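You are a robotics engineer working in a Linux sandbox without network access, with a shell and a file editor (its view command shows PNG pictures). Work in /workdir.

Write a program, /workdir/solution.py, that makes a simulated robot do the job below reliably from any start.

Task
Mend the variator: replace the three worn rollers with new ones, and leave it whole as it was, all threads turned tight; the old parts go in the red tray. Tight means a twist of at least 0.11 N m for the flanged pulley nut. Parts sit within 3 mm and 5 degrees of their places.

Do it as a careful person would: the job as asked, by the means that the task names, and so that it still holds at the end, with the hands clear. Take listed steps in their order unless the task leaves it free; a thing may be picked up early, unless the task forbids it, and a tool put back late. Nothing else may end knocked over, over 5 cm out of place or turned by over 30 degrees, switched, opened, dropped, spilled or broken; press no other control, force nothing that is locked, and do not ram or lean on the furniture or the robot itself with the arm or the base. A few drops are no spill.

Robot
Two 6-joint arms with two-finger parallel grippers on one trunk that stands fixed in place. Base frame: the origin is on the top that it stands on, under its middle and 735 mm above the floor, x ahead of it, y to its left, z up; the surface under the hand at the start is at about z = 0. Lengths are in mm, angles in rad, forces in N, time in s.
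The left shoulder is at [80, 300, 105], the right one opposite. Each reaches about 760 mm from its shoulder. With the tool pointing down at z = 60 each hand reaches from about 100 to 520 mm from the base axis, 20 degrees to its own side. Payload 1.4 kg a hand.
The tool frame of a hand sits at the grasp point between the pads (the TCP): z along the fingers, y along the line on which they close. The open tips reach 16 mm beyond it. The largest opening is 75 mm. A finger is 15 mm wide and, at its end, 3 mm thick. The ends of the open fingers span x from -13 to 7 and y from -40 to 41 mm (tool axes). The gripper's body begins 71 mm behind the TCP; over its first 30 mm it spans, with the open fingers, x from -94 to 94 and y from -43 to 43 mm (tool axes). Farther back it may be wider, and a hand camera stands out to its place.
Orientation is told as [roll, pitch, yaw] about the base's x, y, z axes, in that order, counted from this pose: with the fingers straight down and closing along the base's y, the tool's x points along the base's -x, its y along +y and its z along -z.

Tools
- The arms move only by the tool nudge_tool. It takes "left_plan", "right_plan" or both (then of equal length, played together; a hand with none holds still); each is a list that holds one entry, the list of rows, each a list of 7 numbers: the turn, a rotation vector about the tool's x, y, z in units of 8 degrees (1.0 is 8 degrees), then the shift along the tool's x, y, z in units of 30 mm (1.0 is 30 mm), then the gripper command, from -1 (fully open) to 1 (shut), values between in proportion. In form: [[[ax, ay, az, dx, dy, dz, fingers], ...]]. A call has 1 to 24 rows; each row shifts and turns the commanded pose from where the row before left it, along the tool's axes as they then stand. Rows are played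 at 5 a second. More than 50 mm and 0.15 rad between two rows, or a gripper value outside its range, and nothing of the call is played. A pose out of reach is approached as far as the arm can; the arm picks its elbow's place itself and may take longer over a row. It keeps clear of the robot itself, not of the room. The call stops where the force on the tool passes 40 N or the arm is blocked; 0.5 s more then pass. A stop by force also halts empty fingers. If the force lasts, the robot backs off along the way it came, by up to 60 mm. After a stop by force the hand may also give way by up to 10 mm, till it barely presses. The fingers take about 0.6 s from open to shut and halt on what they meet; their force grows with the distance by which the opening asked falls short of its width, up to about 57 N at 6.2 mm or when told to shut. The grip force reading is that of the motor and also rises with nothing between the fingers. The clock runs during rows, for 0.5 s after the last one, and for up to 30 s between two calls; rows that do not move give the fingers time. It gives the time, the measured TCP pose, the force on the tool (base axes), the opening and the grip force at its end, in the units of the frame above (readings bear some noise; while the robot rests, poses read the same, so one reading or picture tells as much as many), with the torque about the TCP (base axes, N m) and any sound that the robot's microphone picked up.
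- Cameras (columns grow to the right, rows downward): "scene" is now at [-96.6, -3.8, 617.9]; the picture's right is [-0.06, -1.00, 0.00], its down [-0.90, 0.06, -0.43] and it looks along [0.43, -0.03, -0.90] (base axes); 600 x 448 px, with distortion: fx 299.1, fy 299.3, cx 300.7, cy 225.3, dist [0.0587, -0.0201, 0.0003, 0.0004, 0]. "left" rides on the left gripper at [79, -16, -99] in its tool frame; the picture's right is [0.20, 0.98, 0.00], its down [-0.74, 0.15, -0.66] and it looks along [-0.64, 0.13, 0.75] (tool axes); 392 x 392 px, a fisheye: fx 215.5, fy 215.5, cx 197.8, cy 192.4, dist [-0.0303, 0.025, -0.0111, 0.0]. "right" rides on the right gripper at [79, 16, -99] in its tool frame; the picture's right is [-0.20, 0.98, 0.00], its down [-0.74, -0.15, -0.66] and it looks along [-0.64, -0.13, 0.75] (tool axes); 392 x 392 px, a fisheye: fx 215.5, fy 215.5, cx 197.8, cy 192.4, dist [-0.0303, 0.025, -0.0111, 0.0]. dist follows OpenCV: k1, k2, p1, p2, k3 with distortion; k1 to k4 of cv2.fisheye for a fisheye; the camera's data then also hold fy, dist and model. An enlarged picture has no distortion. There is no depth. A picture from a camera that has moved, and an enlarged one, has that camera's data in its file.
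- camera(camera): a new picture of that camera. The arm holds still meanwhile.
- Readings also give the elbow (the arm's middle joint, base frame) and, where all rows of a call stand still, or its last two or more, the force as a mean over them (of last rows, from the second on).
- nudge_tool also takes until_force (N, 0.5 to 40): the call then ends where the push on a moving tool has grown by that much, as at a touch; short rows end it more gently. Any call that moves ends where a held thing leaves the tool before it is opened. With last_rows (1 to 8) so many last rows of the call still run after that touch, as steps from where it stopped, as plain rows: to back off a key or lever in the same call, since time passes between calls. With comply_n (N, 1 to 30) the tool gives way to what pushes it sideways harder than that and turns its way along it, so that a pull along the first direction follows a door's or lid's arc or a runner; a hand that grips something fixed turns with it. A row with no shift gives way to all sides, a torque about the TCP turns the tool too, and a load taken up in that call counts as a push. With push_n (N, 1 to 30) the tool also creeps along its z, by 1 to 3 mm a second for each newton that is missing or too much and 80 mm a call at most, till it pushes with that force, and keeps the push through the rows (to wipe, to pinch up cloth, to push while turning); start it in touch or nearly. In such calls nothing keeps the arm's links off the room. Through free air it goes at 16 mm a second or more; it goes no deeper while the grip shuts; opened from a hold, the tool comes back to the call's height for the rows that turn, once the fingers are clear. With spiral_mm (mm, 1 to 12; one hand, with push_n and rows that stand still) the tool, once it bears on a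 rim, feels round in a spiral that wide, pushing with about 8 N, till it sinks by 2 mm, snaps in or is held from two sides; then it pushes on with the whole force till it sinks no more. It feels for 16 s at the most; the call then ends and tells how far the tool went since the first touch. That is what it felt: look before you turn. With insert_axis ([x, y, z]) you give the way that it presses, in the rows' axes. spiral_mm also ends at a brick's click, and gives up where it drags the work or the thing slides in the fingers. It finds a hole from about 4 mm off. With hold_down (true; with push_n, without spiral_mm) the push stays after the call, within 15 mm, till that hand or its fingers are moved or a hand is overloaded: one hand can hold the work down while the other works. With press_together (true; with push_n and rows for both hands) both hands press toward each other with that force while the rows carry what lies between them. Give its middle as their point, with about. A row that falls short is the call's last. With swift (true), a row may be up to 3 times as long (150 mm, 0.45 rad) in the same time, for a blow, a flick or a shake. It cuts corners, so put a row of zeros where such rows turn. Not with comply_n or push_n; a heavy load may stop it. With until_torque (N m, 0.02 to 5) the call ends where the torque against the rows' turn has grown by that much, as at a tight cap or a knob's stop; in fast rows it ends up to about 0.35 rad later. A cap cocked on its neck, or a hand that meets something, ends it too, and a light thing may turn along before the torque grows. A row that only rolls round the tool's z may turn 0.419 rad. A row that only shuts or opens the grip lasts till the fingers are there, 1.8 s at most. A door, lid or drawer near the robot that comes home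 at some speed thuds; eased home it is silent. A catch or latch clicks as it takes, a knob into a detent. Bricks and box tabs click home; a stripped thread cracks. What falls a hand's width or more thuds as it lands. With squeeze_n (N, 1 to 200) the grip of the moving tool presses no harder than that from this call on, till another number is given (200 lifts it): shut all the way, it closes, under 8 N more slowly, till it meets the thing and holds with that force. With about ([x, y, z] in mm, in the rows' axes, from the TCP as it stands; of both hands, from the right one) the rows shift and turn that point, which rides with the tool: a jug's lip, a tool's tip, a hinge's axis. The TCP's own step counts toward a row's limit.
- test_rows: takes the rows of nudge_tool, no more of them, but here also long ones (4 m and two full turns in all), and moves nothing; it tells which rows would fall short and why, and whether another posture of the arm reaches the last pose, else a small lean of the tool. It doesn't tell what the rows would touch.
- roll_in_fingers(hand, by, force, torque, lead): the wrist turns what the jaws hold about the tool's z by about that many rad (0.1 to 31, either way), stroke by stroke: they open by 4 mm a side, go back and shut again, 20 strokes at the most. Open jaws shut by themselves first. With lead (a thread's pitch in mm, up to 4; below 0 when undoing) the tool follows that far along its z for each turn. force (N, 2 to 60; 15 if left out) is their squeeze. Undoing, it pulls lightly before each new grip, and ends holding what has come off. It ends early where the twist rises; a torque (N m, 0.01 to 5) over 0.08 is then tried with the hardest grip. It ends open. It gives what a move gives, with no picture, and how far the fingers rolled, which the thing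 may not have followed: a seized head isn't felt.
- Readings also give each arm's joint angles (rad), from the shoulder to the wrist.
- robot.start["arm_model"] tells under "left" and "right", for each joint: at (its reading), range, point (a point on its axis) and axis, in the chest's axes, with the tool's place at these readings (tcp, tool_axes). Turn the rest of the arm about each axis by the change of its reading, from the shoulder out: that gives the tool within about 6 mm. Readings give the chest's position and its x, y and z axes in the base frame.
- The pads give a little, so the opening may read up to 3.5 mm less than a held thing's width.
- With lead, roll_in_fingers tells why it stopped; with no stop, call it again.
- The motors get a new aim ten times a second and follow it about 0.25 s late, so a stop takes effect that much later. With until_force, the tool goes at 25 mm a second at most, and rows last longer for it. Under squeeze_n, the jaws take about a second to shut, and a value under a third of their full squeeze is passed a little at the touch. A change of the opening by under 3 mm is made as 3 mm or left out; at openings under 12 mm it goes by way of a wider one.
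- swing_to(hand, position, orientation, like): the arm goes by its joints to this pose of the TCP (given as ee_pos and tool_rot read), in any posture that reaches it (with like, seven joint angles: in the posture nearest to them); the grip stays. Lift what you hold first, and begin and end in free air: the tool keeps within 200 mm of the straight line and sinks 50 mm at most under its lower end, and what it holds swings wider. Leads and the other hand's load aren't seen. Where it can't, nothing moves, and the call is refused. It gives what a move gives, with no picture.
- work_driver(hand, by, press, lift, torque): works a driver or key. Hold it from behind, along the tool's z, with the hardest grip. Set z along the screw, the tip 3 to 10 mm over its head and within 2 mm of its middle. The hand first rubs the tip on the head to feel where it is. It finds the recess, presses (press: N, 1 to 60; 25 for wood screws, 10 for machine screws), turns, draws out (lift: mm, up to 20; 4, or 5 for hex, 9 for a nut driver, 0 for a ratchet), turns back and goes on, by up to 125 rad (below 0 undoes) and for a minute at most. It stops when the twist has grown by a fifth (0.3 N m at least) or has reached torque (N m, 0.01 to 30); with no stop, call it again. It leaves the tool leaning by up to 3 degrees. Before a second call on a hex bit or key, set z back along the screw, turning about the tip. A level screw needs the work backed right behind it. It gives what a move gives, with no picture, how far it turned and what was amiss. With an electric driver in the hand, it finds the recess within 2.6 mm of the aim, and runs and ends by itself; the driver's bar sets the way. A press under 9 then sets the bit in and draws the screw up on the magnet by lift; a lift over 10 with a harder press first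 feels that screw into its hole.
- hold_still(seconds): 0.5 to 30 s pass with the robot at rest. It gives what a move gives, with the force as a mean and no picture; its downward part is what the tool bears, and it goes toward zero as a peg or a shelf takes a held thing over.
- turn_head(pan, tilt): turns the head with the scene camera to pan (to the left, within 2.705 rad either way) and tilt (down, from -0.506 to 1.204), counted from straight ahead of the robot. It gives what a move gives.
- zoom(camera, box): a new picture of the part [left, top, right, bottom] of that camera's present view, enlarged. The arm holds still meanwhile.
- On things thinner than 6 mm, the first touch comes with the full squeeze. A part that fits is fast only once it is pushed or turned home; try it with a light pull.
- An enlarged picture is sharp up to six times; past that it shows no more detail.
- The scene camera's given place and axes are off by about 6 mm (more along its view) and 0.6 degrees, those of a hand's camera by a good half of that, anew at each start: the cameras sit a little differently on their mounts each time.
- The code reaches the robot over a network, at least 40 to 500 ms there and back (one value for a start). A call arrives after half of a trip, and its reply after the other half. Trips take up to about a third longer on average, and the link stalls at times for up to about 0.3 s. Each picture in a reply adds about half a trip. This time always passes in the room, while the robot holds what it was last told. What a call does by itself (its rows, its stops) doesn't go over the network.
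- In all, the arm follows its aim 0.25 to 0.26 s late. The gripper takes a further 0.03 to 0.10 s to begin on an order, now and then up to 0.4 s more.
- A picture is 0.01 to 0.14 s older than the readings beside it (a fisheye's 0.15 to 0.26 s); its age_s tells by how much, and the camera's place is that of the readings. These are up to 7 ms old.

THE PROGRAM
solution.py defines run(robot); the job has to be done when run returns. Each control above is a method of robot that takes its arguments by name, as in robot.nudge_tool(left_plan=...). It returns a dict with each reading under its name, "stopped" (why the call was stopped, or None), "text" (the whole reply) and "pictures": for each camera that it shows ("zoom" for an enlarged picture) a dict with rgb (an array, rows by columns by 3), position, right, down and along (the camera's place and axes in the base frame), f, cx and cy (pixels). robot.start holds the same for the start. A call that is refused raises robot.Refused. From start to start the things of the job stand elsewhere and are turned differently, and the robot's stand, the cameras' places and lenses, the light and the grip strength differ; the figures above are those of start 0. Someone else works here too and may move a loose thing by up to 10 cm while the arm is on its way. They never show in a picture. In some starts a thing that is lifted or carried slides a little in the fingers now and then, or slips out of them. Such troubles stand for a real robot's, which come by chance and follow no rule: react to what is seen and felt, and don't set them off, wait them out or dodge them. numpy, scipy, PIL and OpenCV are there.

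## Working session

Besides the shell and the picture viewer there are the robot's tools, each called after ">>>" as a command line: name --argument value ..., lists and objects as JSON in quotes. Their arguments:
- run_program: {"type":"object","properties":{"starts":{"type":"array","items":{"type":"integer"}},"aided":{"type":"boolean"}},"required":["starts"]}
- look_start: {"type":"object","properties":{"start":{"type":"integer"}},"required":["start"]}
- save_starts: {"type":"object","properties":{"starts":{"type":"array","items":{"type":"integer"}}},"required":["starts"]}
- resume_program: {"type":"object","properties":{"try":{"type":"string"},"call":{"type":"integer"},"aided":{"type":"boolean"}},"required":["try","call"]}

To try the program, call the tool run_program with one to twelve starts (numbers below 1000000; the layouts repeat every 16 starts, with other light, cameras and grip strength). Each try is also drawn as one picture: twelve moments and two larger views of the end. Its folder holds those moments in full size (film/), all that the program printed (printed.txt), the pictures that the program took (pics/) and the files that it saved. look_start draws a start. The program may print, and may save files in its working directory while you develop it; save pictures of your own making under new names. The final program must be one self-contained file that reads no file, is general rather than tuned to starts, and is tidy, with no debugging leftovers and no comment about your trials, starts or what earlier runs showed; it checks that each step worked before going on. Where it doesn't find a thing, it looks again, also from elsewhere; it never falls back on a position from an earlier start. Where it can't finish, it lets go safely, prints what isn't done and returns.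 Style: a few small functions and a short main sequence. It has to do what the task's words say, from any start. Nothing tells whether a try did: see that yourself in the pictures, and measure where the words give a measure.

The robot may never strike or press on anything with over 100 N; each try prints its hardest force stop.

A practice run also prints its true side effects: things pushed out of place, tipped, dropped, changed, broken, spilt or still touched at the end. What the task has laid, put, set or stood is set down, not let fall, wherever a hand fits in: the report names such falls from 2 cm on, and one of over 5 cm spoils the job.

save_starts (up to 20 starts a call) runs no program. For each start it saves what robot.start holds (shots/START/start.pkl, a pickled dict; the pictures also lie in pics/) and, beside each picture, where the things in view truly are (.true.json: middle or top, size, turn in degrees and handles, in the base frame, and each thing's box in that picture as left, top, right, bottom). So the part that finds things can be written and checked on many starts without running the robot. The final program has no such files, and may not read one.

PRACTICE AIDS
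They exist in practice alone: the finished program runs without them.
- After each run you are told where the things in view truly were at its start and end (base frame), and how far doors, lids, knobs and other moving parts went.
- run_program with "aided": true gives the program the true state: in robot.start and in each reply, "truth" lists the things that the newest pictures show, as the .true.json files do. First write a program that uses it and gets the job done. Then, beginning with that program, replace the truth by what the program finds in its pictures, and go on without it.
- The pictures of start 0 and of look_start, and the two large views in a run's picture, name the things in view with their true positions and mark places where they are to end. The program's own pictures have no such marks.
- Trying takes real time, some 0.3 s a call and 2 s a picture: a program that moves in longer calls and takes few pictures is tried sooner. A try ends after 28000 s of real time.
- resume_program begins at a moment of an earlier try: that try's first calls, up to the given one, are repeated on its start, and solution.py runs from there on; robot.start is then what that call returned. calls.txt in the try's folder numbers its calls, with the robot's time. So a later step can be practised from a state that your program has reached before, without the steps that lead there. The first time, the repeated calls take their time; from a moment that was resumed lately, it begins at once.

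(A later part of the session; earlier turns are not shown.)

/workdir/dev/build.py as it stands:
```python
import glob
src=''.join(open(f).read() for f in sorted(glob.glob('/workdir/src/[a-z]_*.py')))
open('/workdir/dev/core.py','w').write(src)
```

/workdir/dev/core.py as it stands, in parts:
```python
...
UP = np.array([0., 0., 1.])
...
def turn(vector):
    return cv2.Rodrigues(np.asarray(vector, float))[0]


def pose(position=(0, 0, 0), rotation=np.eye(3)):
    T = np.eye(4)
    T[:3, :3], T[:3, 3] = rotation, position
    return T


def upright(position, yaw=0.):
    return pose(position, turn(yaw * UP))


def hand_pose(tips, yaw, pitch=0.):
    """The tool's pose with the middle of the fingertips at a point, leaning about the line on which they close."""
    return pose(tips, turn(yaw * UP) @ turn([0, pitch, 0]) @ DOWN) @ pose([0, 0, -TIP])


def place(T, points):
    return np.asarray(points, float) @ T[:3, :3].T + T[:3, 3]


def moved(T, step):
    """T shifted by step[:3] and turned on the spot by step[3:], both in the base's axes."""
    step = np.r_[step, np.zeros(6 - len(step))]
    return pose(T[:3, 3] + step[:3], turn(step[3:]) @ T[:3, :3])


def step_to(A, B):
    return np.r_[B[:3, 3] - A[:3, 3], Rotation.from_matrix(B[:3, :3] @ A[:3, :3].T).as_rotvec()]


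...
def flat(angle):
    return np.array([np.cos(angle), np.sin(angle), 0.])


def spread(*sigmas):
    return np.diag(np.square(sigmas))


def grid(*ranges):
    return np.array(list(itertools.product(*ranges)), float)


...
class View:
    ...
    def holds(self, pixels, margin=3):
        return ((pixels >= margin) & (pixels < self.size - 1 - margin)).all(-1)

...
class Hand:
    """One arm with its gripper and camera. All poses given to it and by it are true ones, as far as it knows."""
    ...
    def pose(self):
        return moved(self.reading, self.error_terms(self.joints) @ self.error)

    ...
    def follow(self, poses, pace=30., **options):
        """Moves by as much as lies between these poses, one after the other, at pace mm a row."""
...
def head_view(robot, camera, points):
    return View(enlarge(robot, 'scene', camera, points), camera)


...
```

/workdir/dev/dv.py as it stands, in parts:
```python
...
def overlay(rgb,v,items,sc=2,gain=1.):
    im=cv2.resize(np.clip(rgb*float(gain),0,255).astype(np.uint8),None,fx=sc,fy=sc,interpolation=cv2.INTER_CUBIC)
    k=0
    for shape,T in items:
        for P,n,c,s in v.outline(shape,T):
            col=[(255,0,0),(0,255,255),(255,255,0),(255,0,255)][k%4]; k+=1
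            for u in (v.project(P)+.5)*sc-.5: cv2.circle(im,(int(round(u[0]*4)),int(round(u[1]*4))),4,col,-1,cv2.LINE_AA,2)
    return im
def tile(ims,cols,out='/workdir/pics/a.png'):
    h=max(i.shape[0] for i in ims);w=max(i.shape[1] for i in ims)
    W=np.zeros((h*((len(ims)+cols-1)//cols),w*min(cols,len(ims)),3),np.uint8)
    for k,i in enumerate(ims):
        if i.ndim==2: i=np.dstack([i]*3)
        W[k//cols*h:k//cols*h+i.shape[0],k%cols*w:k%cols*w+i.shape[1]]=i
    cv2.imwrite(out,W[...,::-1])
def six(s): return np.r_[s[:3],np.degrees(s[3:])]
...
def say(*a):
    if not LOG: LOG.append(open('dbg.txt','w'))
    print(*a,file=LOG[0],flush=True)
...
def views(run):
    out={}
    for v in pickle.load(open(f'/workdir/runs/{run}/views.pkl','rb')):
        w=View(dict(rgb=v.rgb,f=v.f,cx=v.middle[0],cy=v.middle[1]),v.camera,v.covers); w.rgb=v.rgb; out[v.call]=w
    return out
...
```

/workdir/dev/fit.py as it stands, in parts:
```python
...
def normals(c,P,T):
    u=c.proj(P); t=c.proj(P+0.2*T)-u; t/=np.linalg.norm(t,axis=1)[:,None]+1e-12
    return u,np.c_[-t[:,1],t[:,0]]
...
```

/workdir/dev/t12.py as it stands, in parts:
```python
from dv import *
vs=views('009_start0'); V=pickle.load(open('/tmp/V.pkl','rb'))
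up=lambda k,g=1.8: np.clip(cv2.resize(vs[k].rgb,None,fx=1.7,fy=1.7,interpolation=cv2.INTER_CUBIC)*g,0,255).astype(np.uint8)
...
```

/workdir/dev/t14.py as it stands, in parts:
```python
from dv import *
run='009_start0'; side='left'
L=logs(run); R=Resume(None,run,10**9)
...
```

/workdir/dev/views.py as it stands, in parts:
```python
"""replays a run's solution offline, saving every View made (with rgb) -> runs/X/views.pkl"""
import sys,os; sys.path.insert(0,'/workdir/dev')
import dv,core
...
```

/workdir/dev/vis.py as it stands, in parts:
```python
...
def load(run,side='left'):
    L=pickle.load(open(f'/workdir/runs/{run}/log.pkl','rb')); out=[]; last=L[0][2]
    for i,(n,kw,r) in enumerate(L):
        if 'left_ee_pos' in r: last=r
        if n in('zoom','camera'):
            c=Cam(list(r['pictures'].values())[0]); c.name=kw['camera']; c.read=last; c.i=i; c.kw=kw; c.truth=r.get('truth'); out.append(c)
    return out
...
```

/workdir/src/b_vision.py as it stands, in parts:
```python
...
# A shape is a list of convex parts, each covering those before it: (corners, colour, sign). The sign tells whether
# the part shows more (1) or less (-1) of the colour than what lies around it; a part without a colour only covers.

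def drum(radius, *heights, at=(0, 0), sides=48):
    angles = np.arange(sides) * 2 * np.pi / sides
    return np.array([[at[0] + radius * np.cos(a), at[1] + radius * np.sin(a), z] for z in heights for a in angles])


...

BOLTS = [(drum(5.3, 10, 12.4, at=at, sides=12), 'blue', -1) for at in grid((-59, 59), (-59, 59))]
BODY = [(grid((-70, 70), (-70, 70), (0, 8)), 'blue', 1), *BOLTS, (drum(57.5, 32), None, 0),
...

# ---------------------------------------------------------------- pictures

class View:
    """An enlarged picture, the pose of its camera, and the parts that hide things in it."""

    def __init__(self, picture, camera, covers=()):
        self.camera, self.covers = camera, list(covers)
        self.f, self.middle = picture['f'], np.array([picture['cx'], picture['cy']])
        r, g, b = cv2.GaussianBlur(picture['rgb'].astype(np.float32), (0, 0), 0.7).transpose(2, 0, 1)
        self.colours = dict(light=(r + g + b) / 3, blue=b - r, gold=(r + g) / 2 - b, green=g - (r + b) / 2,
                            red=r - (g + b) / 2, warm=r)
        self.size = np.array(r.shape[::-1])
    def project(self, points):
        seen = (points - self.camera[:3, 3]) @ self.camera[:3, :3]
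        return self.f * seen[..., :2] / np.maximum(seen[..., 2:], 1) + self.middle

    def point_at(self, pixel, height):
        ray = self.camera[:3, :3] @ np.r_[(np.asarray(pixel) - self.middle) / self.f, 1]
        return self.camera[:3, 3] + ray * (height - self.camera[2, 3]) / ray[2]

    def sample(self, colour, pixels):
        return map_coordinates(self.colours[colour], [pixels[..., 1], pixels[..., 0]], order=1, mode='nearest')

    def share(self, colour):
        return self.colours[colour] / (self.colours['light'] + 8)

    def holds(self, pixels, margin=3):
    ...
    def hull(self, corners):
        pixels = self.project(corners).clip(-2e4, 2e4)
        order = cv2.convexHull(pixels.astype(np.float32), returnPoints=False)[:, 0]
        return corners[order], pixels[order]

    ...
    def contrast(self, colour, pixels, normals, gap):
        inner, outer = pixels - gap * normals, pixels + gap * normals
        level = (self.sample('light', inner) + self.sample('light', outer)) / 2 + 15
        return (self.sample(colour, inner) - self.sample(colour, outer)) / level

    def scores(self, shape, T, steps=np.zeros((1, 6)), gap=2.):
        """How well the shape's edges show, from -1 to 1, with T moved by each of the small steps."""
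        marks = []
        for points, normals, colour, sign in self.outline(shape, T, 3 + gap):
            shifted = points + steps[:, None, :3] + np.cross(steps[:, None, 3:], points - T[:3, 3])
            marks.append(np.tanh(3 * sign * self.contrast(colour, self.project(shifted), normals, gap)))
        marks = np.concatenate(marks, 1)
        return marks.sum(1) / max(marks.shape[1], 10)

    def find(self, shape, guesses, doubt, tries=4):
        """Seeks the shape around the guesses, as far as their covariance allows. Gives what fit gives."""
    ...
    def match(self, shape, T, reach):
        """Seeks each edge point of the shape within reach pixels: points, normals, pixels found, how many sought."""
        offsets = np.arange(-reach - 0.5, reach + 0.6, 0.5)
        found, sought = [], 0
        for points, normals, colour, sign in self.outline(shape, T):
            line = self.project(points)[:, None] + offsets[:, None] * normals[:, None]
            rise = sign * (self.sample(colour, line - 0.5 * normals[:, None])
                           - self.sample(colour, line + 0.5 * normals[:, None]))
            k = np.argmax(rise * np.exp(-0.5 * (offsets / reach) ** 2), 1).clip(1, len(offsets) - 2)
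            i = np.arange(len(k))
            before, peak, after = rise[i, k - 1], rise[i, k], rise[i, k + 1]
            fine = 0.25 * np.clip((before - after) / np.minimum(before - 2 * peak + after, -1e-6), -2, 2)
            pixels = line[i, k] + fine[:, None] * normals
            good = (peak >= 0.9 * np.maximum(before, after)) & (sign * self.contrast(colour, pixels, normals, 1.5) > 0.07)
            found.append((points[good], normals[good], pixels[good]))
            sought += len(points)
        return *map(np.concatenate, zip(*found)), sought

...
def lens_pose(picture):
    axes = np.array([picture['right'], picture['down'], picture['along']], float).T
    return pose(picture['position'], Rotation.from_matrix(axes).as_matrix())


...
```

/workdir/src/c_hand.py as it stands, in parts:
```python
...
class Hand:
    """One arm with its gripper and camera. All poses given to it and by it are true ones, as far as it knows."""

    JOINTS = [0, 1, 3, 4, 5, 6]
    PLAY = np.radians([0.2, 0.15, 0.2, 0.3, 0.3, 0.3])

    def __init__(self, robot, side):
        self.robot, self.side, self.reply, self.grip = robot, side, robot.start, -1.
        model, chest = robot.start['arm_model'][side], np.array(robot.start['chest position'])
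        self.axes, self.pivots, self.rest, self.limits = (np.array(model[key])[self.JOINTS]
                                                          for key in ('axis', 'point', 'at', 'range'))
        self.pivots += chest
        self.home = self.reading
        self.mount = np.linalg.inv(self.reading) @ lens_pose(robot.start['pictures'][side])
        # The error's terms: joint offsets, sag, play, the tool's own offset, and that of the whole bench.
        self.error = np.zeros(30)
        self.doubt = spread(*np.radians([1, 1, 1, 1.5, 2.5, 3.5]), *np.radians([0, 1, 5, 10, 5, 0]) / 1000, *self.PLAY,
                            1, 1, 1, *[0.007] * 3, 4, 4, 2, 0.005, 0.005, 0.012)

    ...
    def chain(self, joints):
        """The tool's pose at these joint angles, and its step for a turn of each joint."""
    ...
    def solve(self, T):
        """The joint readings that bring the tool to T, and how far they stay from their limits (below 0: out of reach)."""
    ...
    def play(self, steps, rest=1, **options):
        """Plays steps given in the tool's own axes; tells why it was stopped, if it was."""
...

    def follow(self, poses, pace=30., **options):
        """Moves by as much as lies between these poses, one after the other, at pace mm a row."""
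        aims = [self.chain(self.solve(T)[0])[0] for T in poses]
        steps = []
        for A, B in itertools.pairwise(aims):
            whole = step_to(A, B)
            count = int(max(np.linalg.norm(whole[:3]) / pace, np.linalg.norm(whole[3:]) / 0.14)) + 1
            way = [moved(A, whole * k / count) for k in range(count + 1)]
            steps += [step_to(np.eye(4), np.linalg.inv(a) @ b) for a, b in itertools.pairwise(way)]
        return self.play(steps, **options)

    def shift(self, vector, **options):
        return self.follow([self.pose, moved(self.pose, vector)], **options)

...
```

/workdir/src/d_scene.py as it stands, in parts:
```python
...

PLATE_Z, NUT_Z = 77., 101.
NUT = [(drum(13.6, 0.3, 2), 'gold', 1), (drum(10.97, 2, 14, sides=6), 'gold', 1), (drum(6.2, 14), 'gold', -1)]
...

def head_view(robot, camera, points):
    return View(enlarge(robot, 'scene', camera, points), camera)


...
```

```bash
cd /workdir
python3 - <<'EOF'
import re
p='/workdir/src/b_vision.py'; s=open(p).read()
s=s.replace("""# the part shows more (1) or less (-1) of the colour than what lies around it; a part without a colour only covers.
""","""# the part shows more (1) or less (-1) of the colour than what lies around it, or either (0); a part without a colour
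# only covers. A shape may also be a function that gives such a list for the place from which it is seen.
""")
a=s.index("BOLTS = ["); b=s.index("# ---------------------------------------------------------------- pictures")
s=s[:a]+'''def around(count, parts):
    """The parts, repeated evenly round the z axis."""
    return [(place(upright((0, 0, 0), k * 2 * np.pi / count), corners), colour, sign)
            for corners, colour, sign in parts for k in range(count)]


def roller(eye, colour='green', sign=1):
    """A roller about its middle, with its axis along z."""
    end = np.sign(eye[2]) * 7.5
    body = np.vstack([drum(10, -6.7, 6.7, sides=32), drum(9.2, -7.5, 7.5, sides=32)])
    return [(body, colour, sign)] + [(drum(6.9, end, sides=24), colour, -sign)] * int(abs(eye[2]) > 25)


CHANNEL_R, CHANNEL_Z, PLATE_Z, NUT_Z, SHAFT_Z, PITCH = 29.5, 70., 77., 101., 114., 1.25
LYING = pose(rotation=turn([np.pi / 2, 0, 0]))
BOLTS = [(drum(5.3, 10, 12.4, at=at, sides=12), 'blue', -1) for at in grid((-59, 59), (-59, 59))]
BODY = [(grid((-70, 70), (-70, 70), (0, 8)), 'blue', 1), *BOLTS, (drum(57.5, 32), None, 0),
        (drum(57.5, 57.3), 'light', 1), (drum(50.85, 73.25), 'light', 1)]
SHAFT = [(drum(11, 70, 88), None, 0), (drum(7, 88, SHAFT_Z), None, 0)]
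COVERED = [*BODY, (drum(47.7, 79.4), None, 0), (drum(14, 90, 115), None, 0)]
WALLS = [(place(upright((0, 0, 0), np.pi / 6), grid((20, 45), (8.7 * side, 10.9 * side), [69.5])), 'light', 0)
         for side in (-1, 1)]
RIBS = [*around(6, WALLS), *around(3, [(grid((40, 48), (-1.75, 1.75), (74, 87)), 'light', 0)]), *SHAFT]
NUT = [(drum(13.6, 0.3, 2), 'gold', 1), (drum(10.97, 2, 14, sides=6), 'gold', 1), (drum(6.2, 14), 'gold', -1)]
PLATE = [(drum(47.6, 0.3, 2.4), 'blue', 1), (drum(14, 12, 24), None, 0),
         *around(3, [(grid((39.5, 49), (-3.1, 3.1), [3]), 'blue', -1)]),
         *around(3, [(grid((39.5, 48), (3 * side, 6 * side), (1, 8)), 'blue', 1) for side in (-1, 1)])]


'''+s[b:]
s=s.replace("""            marks.append(np.tanh(3 * sign * self.contrast(colour, self.project(shifted), normals, gap)))""",
"""            marks.append(np.tanh(3 * signed(sign, self.contrast(colour, self.project(shifted), normals, gap))))""")
s=s.replace("""            rise = sign * (self.sample(colour, line - 0.5 * normals[:, None])
                           - self.sample(colour, line + 0.5 * normals[:, None]))""",
"""            rise = signed(sign, self.sample(colour, line - 0.5 * normals[:, None])
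                          - self.sample(colour, line + 0.5 * normals[:, None]))""")
s=s.replace("""            good = (peak >= 0.9 * np.maximum(before, after)) & (sign * self.contrast(colour, pixels, normals, 1.5) > 0.07)
""","""            good = signed(sign, self.contrast(colour, pixels, normals, 1.5)) > 0.07
            good &= peak >= 0.9 * np.maximum(before, after)
""")
s=s.replace("""class View:
""","""def signed(sign, values):
    return sign * values if sign else np.abs(values)


class View:
""")
open(p,'w').write(s)
p='/workdir/src/d_scene.py'; s=open(p).read()
a=s.index("PLATE_Z, NUT_Z"); b=s.index("def head_view")
s=s[:a]+s[b:]
open(p,'w').write(s)
EOF
python3 dev/build.py
cat > dev/t15.py <<'EOF'
from dv import *
vs=views('009_start0'); V=pickle.load(open('/tmp/V.pkl','rb'))
ims=[]
for k in (181,182,184,185,188,189,192):
    v=vs[k]; turns=np.radians(np.arange(0,120,.5))
    m=np.array([v.scores(RIBS,V@upright((0,0,0),a),gap=1.5)[0] for a in turns]); j=m.argmax()
    print(k,np.degrees(turns[j]),m[j].round(2),m[(j+120)%240].round(2),np.median(m).round(2),end=' ')
    out=[]
    for a in (90,-30,-150):
        T=V@upright((0,0,0),np.radians(a))@pose((30,0,70))@LYING
        v.covers=v.covers[:4]+[place(V,p[0]) for p in SHAFT]
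        S,c,met=v.find(roller,[T],spread(1.5,1.5,1.5,.05,.05,.05)); d=np.linalg.inv(V@upright((0,0,0),np.radians(a)))@S
        print(d[:3,3],np.degrees(d[[0,2],2]).round(0),round(met,2),end=' '); out.append((roller,S))
    print()
    if k in(182,189): ims.append(overlay(v.rgb,v,out+[(RIBS,V@upright((0,0,0),turns[j]))],2))
for k,P in ((179,upright((106,158,0),np.radians(-51))),):
    v=vs[k]
    S,c,met=v.find(PLATE,[P@upright((0,0,0),a) for a in np.radians(np.arange(0,120,4))],spread(3,3,2,.015,.015,.03)); print(six(step_to(pose(),S)),met,np.sqrt(np.diag(c)))
    ims.append(overlay(v.rgb,v,[(PLATE,S)],2,1.6))
v=vs[163]; 
S,c,met=v.find(PLATE,[V@upright((0,0,125.5),a) for a in np.radians(np.arange(0,120,4))],spread(1,1,2,.015,.015,.03)); print(six(step_to(V,S)),met)
ims.append(overlay(v.rgb,v,[(PLATE,S)],2,1.6))
tile(ims,2)
EOF
cd dev; python3 t15.py
```

```text
181 59.99999999999999 0.6 0.56 0.24 [29.28 -0.21 68.31] [-0. -1.] 0.77 [29.26 -0.03 69.12] [1. 0.] 0.68 [29.54  0.41 68.29] [0. 1.] 0.76 
182 59.99999999999999 0.56 0.53 0.2 [29.13 -0.62 67.7 ] [-0. -1.] 0.76 [29.5   0.01 69.1 ] [ 1. -0.] 0.69 [29.63  0.34 68.44] [0. 2.] 0.7 
184 59.99999999999999 0.64 0.61 0.28 [29.89 -0.38 68.35] [ 1. -2.] 0.76 [30.35  0.59 68.97] [-0. -1.] 0.58 [29.08  0.01 68.6 ] [0. 0.] 1.0 
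185 59.99999999999999 0.63 0.6 0.24 [30.13 -0.74 67.53] [ 0. -2.] 0.72 [30.18  0.57 67.99] [-1.  1.] 0.7 [28.88  0.08 68.03] [1. 1.] 1.0 
188 59.99999999999999 0.62 0.57 0.26 [29.19  0.27 68.12] [0. 1.] 0.74 [29.63 -0.51 68.03] [-0. -1.] 0.79 [29.17  0.03 69.3 ] [ 0. -0.] 0.71 
189 59.99999999999999 0.58 0.55 0.21 [28.92  0.72 66.93] [-0.  1.] 0.78 [29.75 -0.88 67.38] [-0. -1.] 0.68 [29.33  0.03 69.2 ] [-0.  0.] 0.66 
192 59.99999999999999 0.66 0.6 0.3 [29.52  0.05 69.33] [ 0. -3.] 0.55 [29.44  0.5  69.55] [ 0. -0.] 0.74 [29.34  0.09 69.28] [0. 1.] 0.82 
[106.39 158.47  -0.02   0.37   0.99  10.  ] 0.658008658008658 [0.05 0.04 0.15 0.   0.   0.  ]
[  0.32   0.77 125.98   0.03   1.23  58.14] 0.4371584699453552
```

View /workdir/pics/a.png

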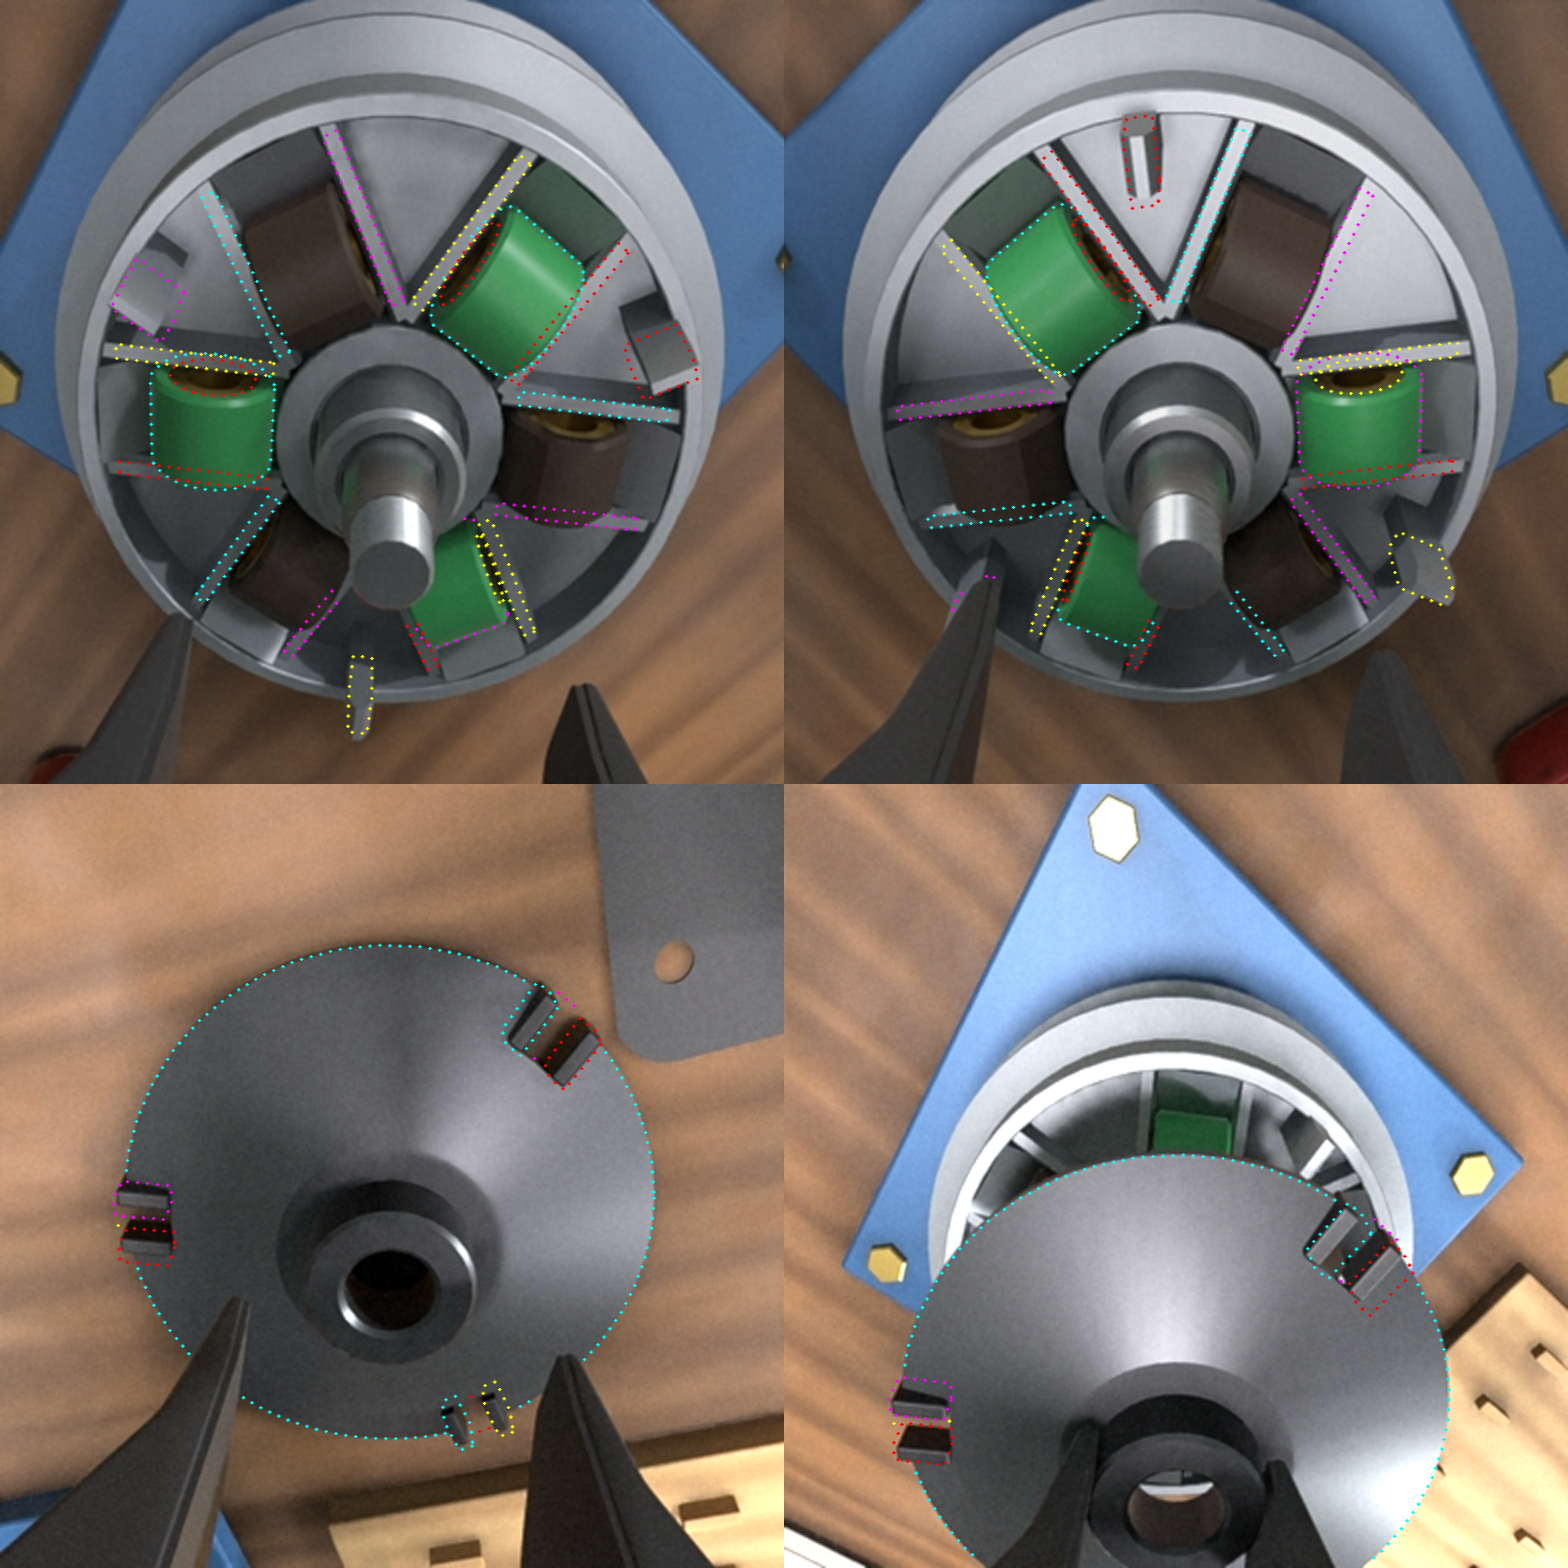

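```bash
cd /workdir; cat > dev/t16.py <<'EOF'
from dv import *
from scipy.optimize import minimize
vs=views('009_start0'); V=pickle.load(open('/tmp/V.pkl','rb'))
v=vs[179]; P=upright((106.4,158.5,0),np.radians(9))
v2=vs[163]; P2=V@upright((0.3,0.7,126),np.radians(60))
ims=[]
for w,T in ((v,P),(v2,P2)):
  for k in range(3 if w is v else 3):
    G=T@upright((0,0,0),k*2*np.pi/3)@pose((43,0,0))
    u=w.project(place(G,[[0,0,4]]))[0]
    if not w.holds(u): continue
    sc=9; x0,y0=(u-30).astype(int).clip(0,392-60)
    im=np.clip(cv2.resize(w.rgb[y0:y0+60,x0:x0+60],None,fx=sc,fy=sc,interpolation=cv2.INTER_CUBIC)*2.2,0,255).astype(np.uint8)
    for s in (-1,1):
        for z,col in ((7,(255,0,0)),(1,(0,255,255))):
            q=(w.project(place(G,[[-3.5,3*s,z],[4.5,3*s,z],[4.5,6*s,z],[-3.5,6*s,z]]))-[x0,y0]+.5)*sc-.5
            cv2.polylines(im,[q.round().astype(np.int32)],True,col,1)
    ims.append(im)
tile(ims,3)
EOF
cd dev; python3 t16.py
```

```text
(no output)
```

View /workdir/pics/a.png

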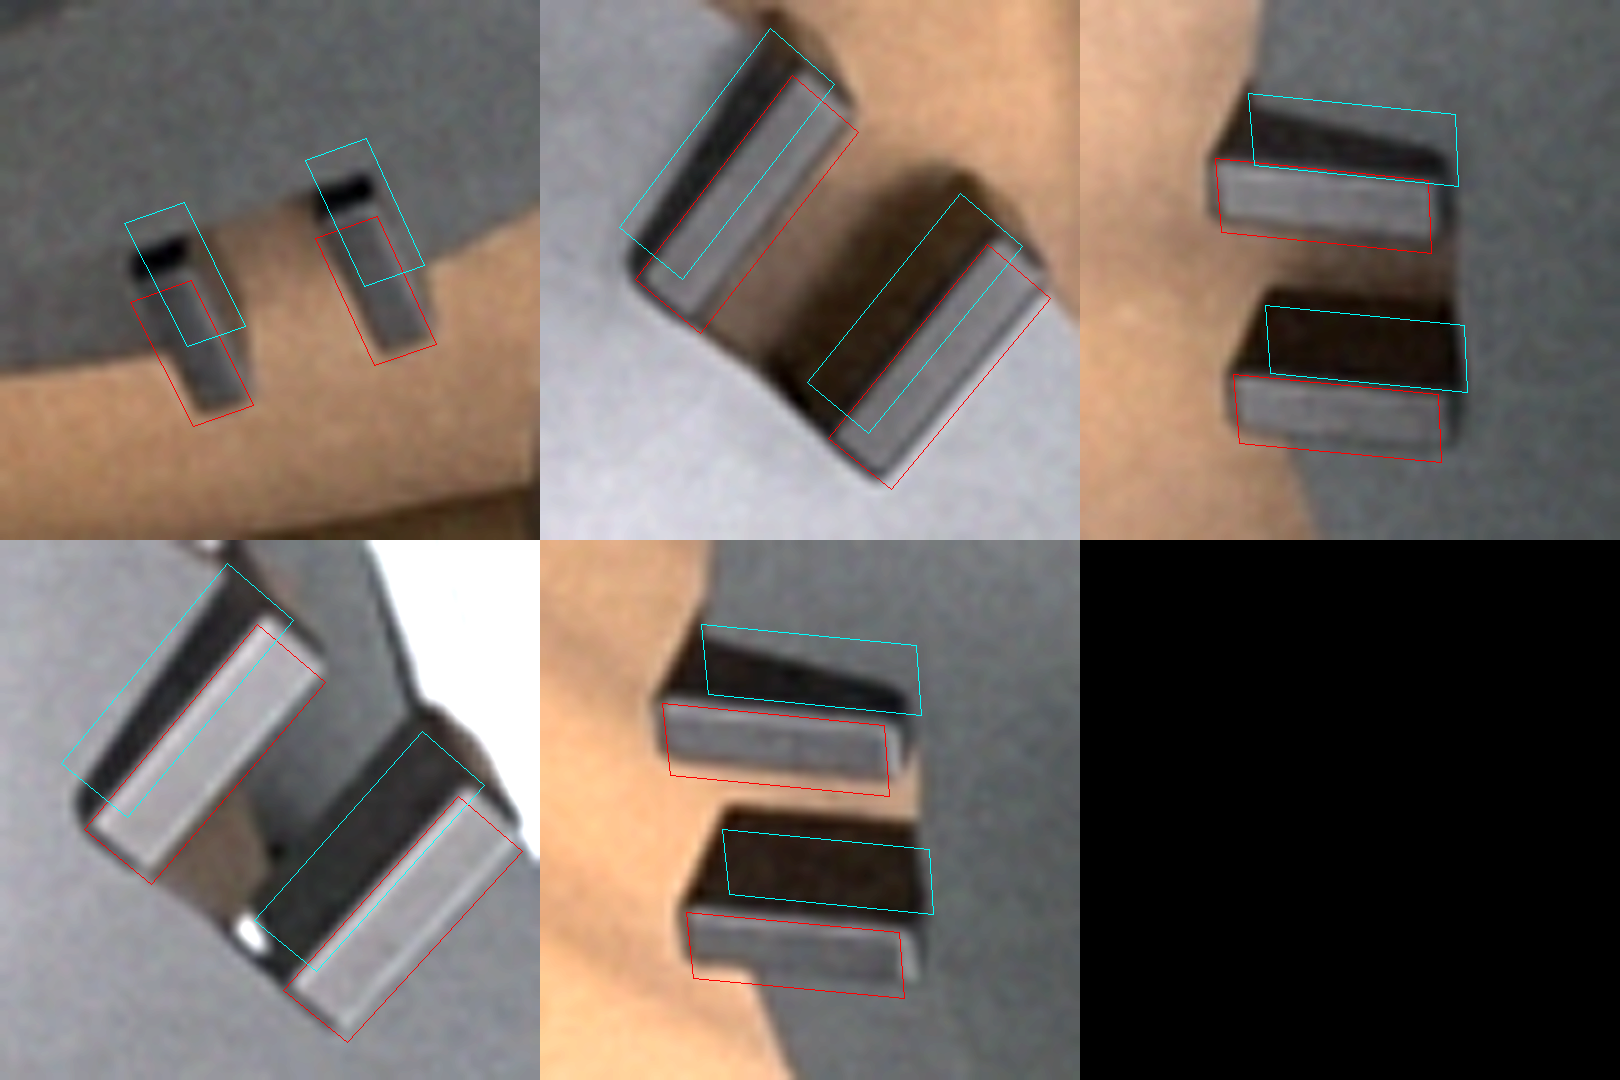

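```bash
cd /workdir; python3 - <<'EOF'
p='/workdir/src/b_vision.py'; s=open(p).read()
a=s.index("PLATE = ["); b=s.index("# ---------------------------------------------------------------- pictures")
s=s[:a]+'''GUIDE = np.vstack([grid((39, 47.7), [3], (0, 6.2)), grid((39, 47.7), [6], [6.2]), [(39, 6, 5), (47.7, 6, 2.4)]])
PLATE = [(drum(47.6, 0.3, 2.4), 'blue', 1), (drum(14, 12, 24), None, 0),
         *around(3, [(grid((39, 49), (-3.1, 3.1), [4]), 'blue', -1)]),
         *around(3, [(GUIDE * [1, side, 1], 'light', 0) for side in (-1, 1)])]


'''+s[b:]
s=s.replace("""RIBS = [*around(6, WALLS), *around(3, [(grid((40, 48), (-1.75, 1.75), (74, 87)), 'light', 0)]), *SHAFT]
""","""RIBS = [*around(6, WALLS), *SHAFT]
POSTS = [*around(3, [(grid((40, 48), (-1.75, 1.75), (74, 87)), 'light', 0)]), *SHAFT]
""")
s=s.replace("drum(10, -6.7, 6.7, sides=32), drum(9.2, -7.5, 7.5, sides=32)","drum(9.97, -6.6, 6.6, sides=32), drum(9.2, -7.4, 7.4, sides=32)")
s=s.replace("""    def point_at(self, pixel, height):
        ray = self.camera[:3, :3] @ np.r_[(np.asarray(pixel) - self.middle) / self.f, 1]
        return self.camera[:3, 3] + ray * (height - self.camera[2, 3]) / ray[2]
""","""    def point_at(self, pixel, height):
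        ray = self.camera[:3, :3] @ np.r_[(np.asarray(pixel) - self.middle) / self.f, 1]
        return self.camera[:3, 3] + ray * (height - self.camera[2, 3]) / min(ray[2], -0.01)
""")
s=s.replace("""    def share(self, colour):
        return self.colours[colour] / (self.colours['light'] + 8)
""","""    def share(self, colour, points):
        pixels = self.project(points)
        return self.sample(colour, pixels) / (self.sample('light', pixels) + 8)

    def shows(self, points, covers=()):
        \"\"\"Which of the points are in the picture and not behind a cover.\"\"\"
        hidden = np.zeros(self.size[::-1], np.uint8)
        for cover in [*self.covers, *covers]:
            cv2.fillConvexPoly(hidden, self.hull(cover)[1].round().astype(np.int32), 1)
        pixels = self.project(points)
        return self.holds(pixels) & (map_coordinates(hidden, [pixels[..., 1], pixels[..., 0]], order=0) == 0)
""")
open(p,'w').write(s)

p='/workdir/src/c_hand.py'; s=open(p).read()
a=s.index("    def follow("); b=s.index("    def shift(")
s=s[:a]+'''    def follow(self, poses, pace=30., swing=0.138, **options):
        """Moves by as much as lies between these poses, one after the other, by pace mm and swing rad a row at most."""
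        way = [self.solve(poses[0])[0]]
        for A, B in itertools.pairwise(poses):
            whole = step_to(A, B)
            count = int(max(np.linalg.norm(whole[:3]) / pace, np.linalg.norm(whole[3:]) / swing)) + 1
            way += [self.solve(moved(A, whole * (k + 1) / count))[0] for k in range(count)]
        aims = [self.chain(way[0] + self.lead)[0]]
        for before, after in itertools.pairwise(way):
            self.lead = np.clip(self.lead + 5 * (after - before), -self.STICKING, self.STICKING)
            aims.append(self.chain(after + self.lead)[0])
        steps = [np.linalg.inv(A) @ B for A, B in itertools.pairwise(aims)]
        return self.play([step_to(np.eye(4), step) for step in steps], **options)

'''+s[b:]
s=s.replace("""    PLAY = np.radians([0.2, 0.15, 0.2, 0.3, 0.3, 0.3])
""","""    PLAY = np.radians([0.2, 0.15, 0.2, 0.3, 0.3, 0.3])
    STICKING = np.radians([0.08, 0.48, 0.32, 0.2, 0.15, 0.14])  # how far a joint's aim must lead for it to move
""")
s=s.replace("""        self.home = self.reading
""","""        self.home, self.lead = self.reading, np.zeros(6)
""")
open(p,'w').write(s)
EOF
python3 dev/build.py
cat >> dev/dv.py <<'EOF'
class Shot:
    """a saved start as a robot whose zooms are cut from the one scene picture"""
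    def __init__(s,k):
        import json,glob
        s.start=pickle.load(open(f'/workdir/shots/{k}/start.pkl','rb')); s.Refused=ValueError
        tr=json.load(open(glob.glob(f'/workdir/shots/{k}/pics/*scene.true.json')[0])); s.truth=tr if isinstance(tr,list) else tr['things']
    def camera(s,camera): return s.start
    def zoom(s,camera,box):
        p=s.start['pictures'][camera]; K=np.array([[p['f'],0,p['cx']],[0,p['fy'],p['cy']],[0,0,1]]); z=600/(box[2]-box[0])
        N=np.array([[p['f']*z,0,(p['cx']-box[0]+.5)*z-.5],[0,p['f']*z,(p['cy']-box[1]+.5)*z-.5],[0,0,1]])
        m=cv2.initUndistortRectifyMap(K,np.array(p['dist'],float),None,N,(600,448),cv2.CV_32FC1)
        return dict(pictures=dict(zoom=dict(p,rgb=cv2.remap(p['rgb'],*m,cv2.INTER_CUBIC),f=N[0,0],cx=N[0,2],cy=N[1,2])))
EOF
cat > dev/t17.py <<'EOF'
from dv import *
ims=[]
CELLS=np.dstack([*np.meshgrid(np.arange(0,520,3.),np.arange(-400,400,3.),indexing='ij'),np.zeros((174,267))])
for k in range(16):
    R=Shot(k); cam=lens_pose(R.start['pictures']['scene']); v=head_view(R,cam,grid((30,480),(-380,380),[0]))
    f=np.dstack([v.share('blue',CELLS),v.share('green',CELLS),np.log(v.sample('light',v.project(CELLS))+8)])
    med=np.median(f[20:120,60:-60],(0,1)); d=f-med
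    if k<16: print(k,med,end=' ')
    bare=(np.abs(d[...,0])<0.25)&(np.abs(d[...,1])<0.085)&(d[...,2]<0.33)&(d[...,2]>-0.6)
    u=v.project(CELLS).astype(np.float32); im=cv2.remap(R.zoom('scene',[0,0,600,448])['pictures']['zoom']['rgb'],u[...,0],u[...,1],1)*0
    im=np.dstack([v.sample('warm',u),v.sample('light',u),v.sample('warm',u)+v.sample('blue',u)]).clip(0,255).astype(np.uint8)
    im[~bare]=im[~bare]//2+np.array([0,0,127],np.uint8)
    ims.append(cv2.resize(im[::-1,::-1],None,fx=1.8,fy=1.8))
tile(ims,4)
EOF
cd dev; python3 t17.py
```

```text
0 [-0.48 -0.05  4.68] 1 [-0.44 -0.04  4.74] 2 [-0.39 -0.03  4.68] 3 [-0.46 -0.03  4.66] 4 [-0.48 -0.04  4.72] 5 [-0.48 -0.03  4.76] 6 [-0.41 -0.04  4.75] 7 [-0.43 -0.06  4.82] 8 [-0.43 -0.04  4.71] 9 [-0.47 -0.05  4.68] 10 [-0.39 -0.03  4.7 ] 11 [-0.43 -0.05  4.59] 12 [-0.46 -0.04  4.62] 13 [-0.53 -0.05  4.55] 14 [-0.4  -0.04  4.66] 15 [-0.39 -0.03  4.66] 
```

View /workdir/pics/a.png

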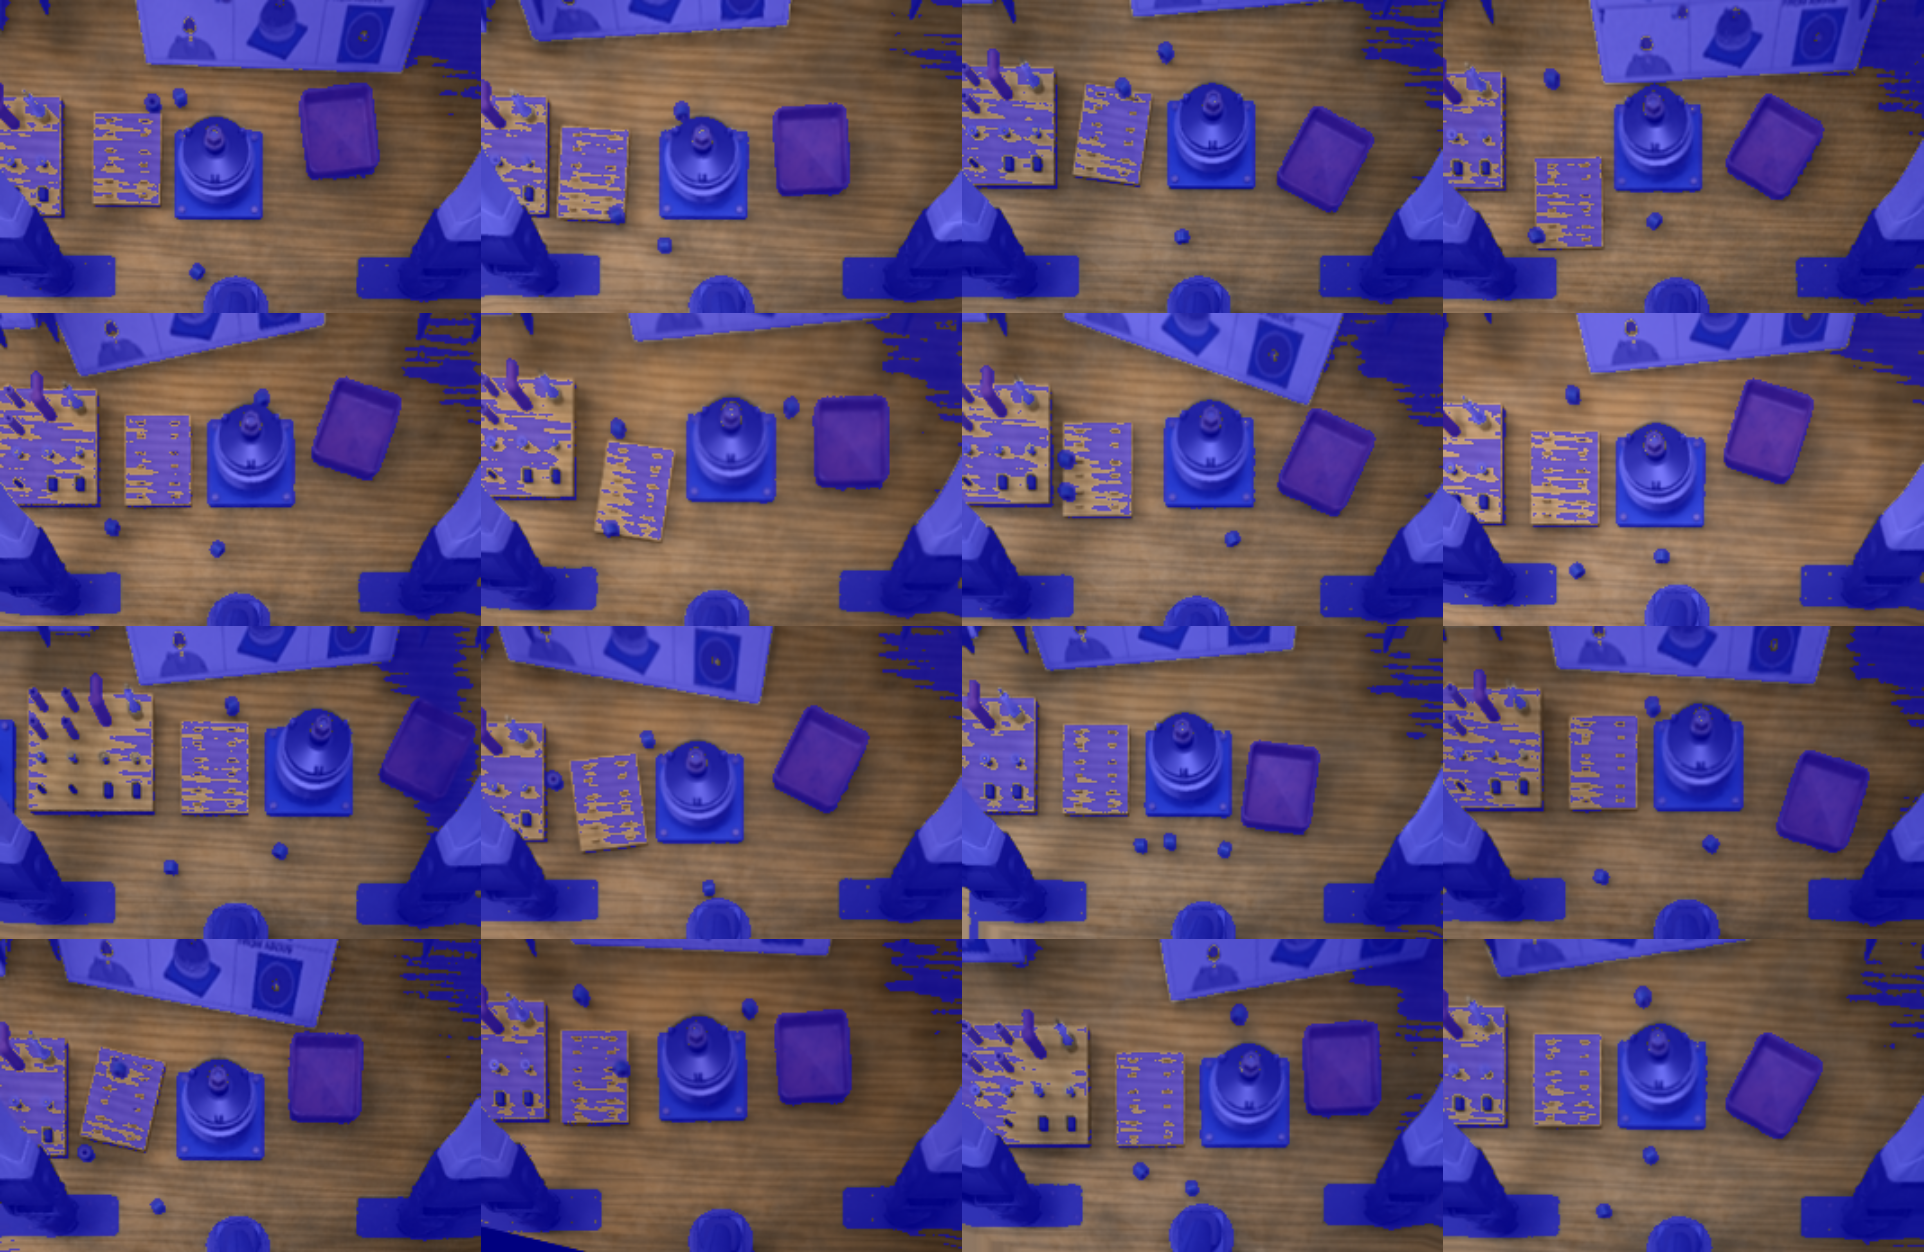

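```bash
cd /workdir; cat > dev/t17.py <<'EOF'
from dv import *
CELLS=np.dstack([*np.meshgrid(np.arange(0,520,3.),np.arange(-400,400,3.),indexing='ij'),np.zeros((174,267))])
for k in range(16):
    R=Shot(k); cam=lens_pose(R.start['pictures']['scene']); v=head_view(R,cam,grid((30,480),(-380,380),[0]))
    f=cv2.GaussianBlur(np.dstack([v.share('blue',CELLS),v.share('green',CELLS),np.log(v.sample('light',v.project(CELLS))+8)]),(0,0),1)
    med=np.median(f[20:120,60:-60],(0,1)); d=f-med
    c=[t for t in R.truth if 'finned' in t['name']][0]['centre']
    def box(x0,x1,y0,y1): return d[int(x0/3):int(x1/3),int((y0+400)/3):int((y1+400)/3)].reshape(-1,3)
    tb=box(30,120,-180,-110); bd=box(c[0]-25,c[0]+5,c[1]+150,c[1]+185)
    print(k,'table',np.percentile(tb,[0,100],axis=0).T.ravel(),'board',np.percentile(bd,[10,50],axis=0).T.ravel())
EOF
cd dev; python3 t17.py
```

```text
0 table [-0.08  0.08 -0.01  0.01 -0.24  0.12] board [-0.04 -0.02  0.06  0.07  0.21  0.33]
1 table [-0.08  0.07 -0.    0.01 -0.24  0.1 ] board [-0.04 -0.02  0.07  0.07  0.28  0.34]
2 table [-0.06  0.05 -0.01  0.01 -0.23  0.12] board [-0.03 -0.01  0.06  0.07  0.33  0.39]
3 table [-0.06  0.06 -0.01  0.02 -0.23  0.08] board [-0.02 -0.   -0.    0.01 -0.04  0.02]
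4 table [-0.06  0.06 -0.01  0.01 -0.22  0.12] board [-0.05 -0.03  0.06  0.06  0.3   0.38]
5 table [-0.07  0.04 -0.01  0.01 -0.22  0.1 ] board [-0.04 -0.02  0.06  0.06  0.31  0.38]
6 table [-0.07  0.05 -0.01  0.01 -0.18  0.1 ] board [-0.06 -0.02  0.06  0.06  0.18  0.34]
7 table [-0.08  0.06 -0.01  0.01 -0.24  0.1 ] board [-0.03 -0.01  0.05  0.06  0.27  0.32]
8 table [-0.06  0.1  -0.01  0.   -0.18  0.09] board [-0.03 -0.01  0.06  0.06  0.31  0.38]
9 table [-0.08  0.07 -0.01  0.02 -0.28  0.09] board [-0.05 -0.03  0.06  0.06  0.23  0.33]
10 table [-0.04  0.05 -0.01  0.01 -0.23  0.07] board [-0.05 -0.02  0.06  0.06  0.29  0.37]
11 table [-0.07  0.04 -0.01  0.02 -0.21  0.14] board [-0.04 -0.03  0.06  0.07  0.25  0.35]
12 table [-0.08  0.07 -0.01  0.02 -0.26  0.11] board [-0.03 -0.01  0.06  0.07  0.31  0.38]
13 table [-0.04  0.06 -0.    0.01 -0.23  0.02] board [-0.04 -0.02  0.06  0.07  0.26  0.36]
14 table [-0.05  0.05 -0.01  0.   -0.14  0.09] board [-0.03 -0.01  0.06  0.06  0.33  0.41]
15 table [-0.04  0.06 -0.    0.02 -0.23  0.06] board [-0.04 -0.02  0.07  0.07  0.32  0.38]
```

```bash
cd /workdir; cat > solution.py <<'EOF'
import sys; sys.path.insert(0,'/workdir/dev')
from dv import *
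def run(robot):
    h=Hand(robot,'left')
    def test(*poses):
        way=[h.home,*poses]; steps=[step_to(np.eye(4),np.linalg.inv(a)@b) for a,b in itertools.pairwise(way)]
        rows=[[*map(float,np.r_[s[3:]/np.radians(8),s[:3]/30]),0.2] for s in steps]
        return robot.test_rows(left_plan=[rows])
    seen=set()
    def row(tag,fn,vals):
        out=[]
        for x in vals:
            T=fn(x); r=test(pose([200,120,120],T[:3,:3]),moved(T,80*UP),T)
            t=r['text'].replace('\n',' | '); key=''.join(c for c in t if not c.isdigit() and c not in '-.')
            if key not in seen: seen.add(key); say('NEW',len(seen),x,{k:v for k,v in r.items() if k!='text'},t[:700])
            out.append(f"{x}:{'ok' if 'short' not in t or 'no row' in t.lower() else 'X'}/{h.solve(T)[1]:.2f}")
        say(tag,*out)
    for yaw in (0,-90,-180,-45):
        row(f'mast yaw{yaw}',lambda x:hand_pose([x,16,11],np.radians(yaw)),range(130,20,-10))
    for yaw in (-50,40,-140):
      for pitch in (0,20,-20):
        row(f'base yaw{yaw} p{pitch}',lambda r:hand_pose(np.array([60,300,21])+r*flat(np.radians(-50)),np.radians(yaw),np.radians(pitch)),range(170,70,-12))
EOF
```

```text
(no output)
```

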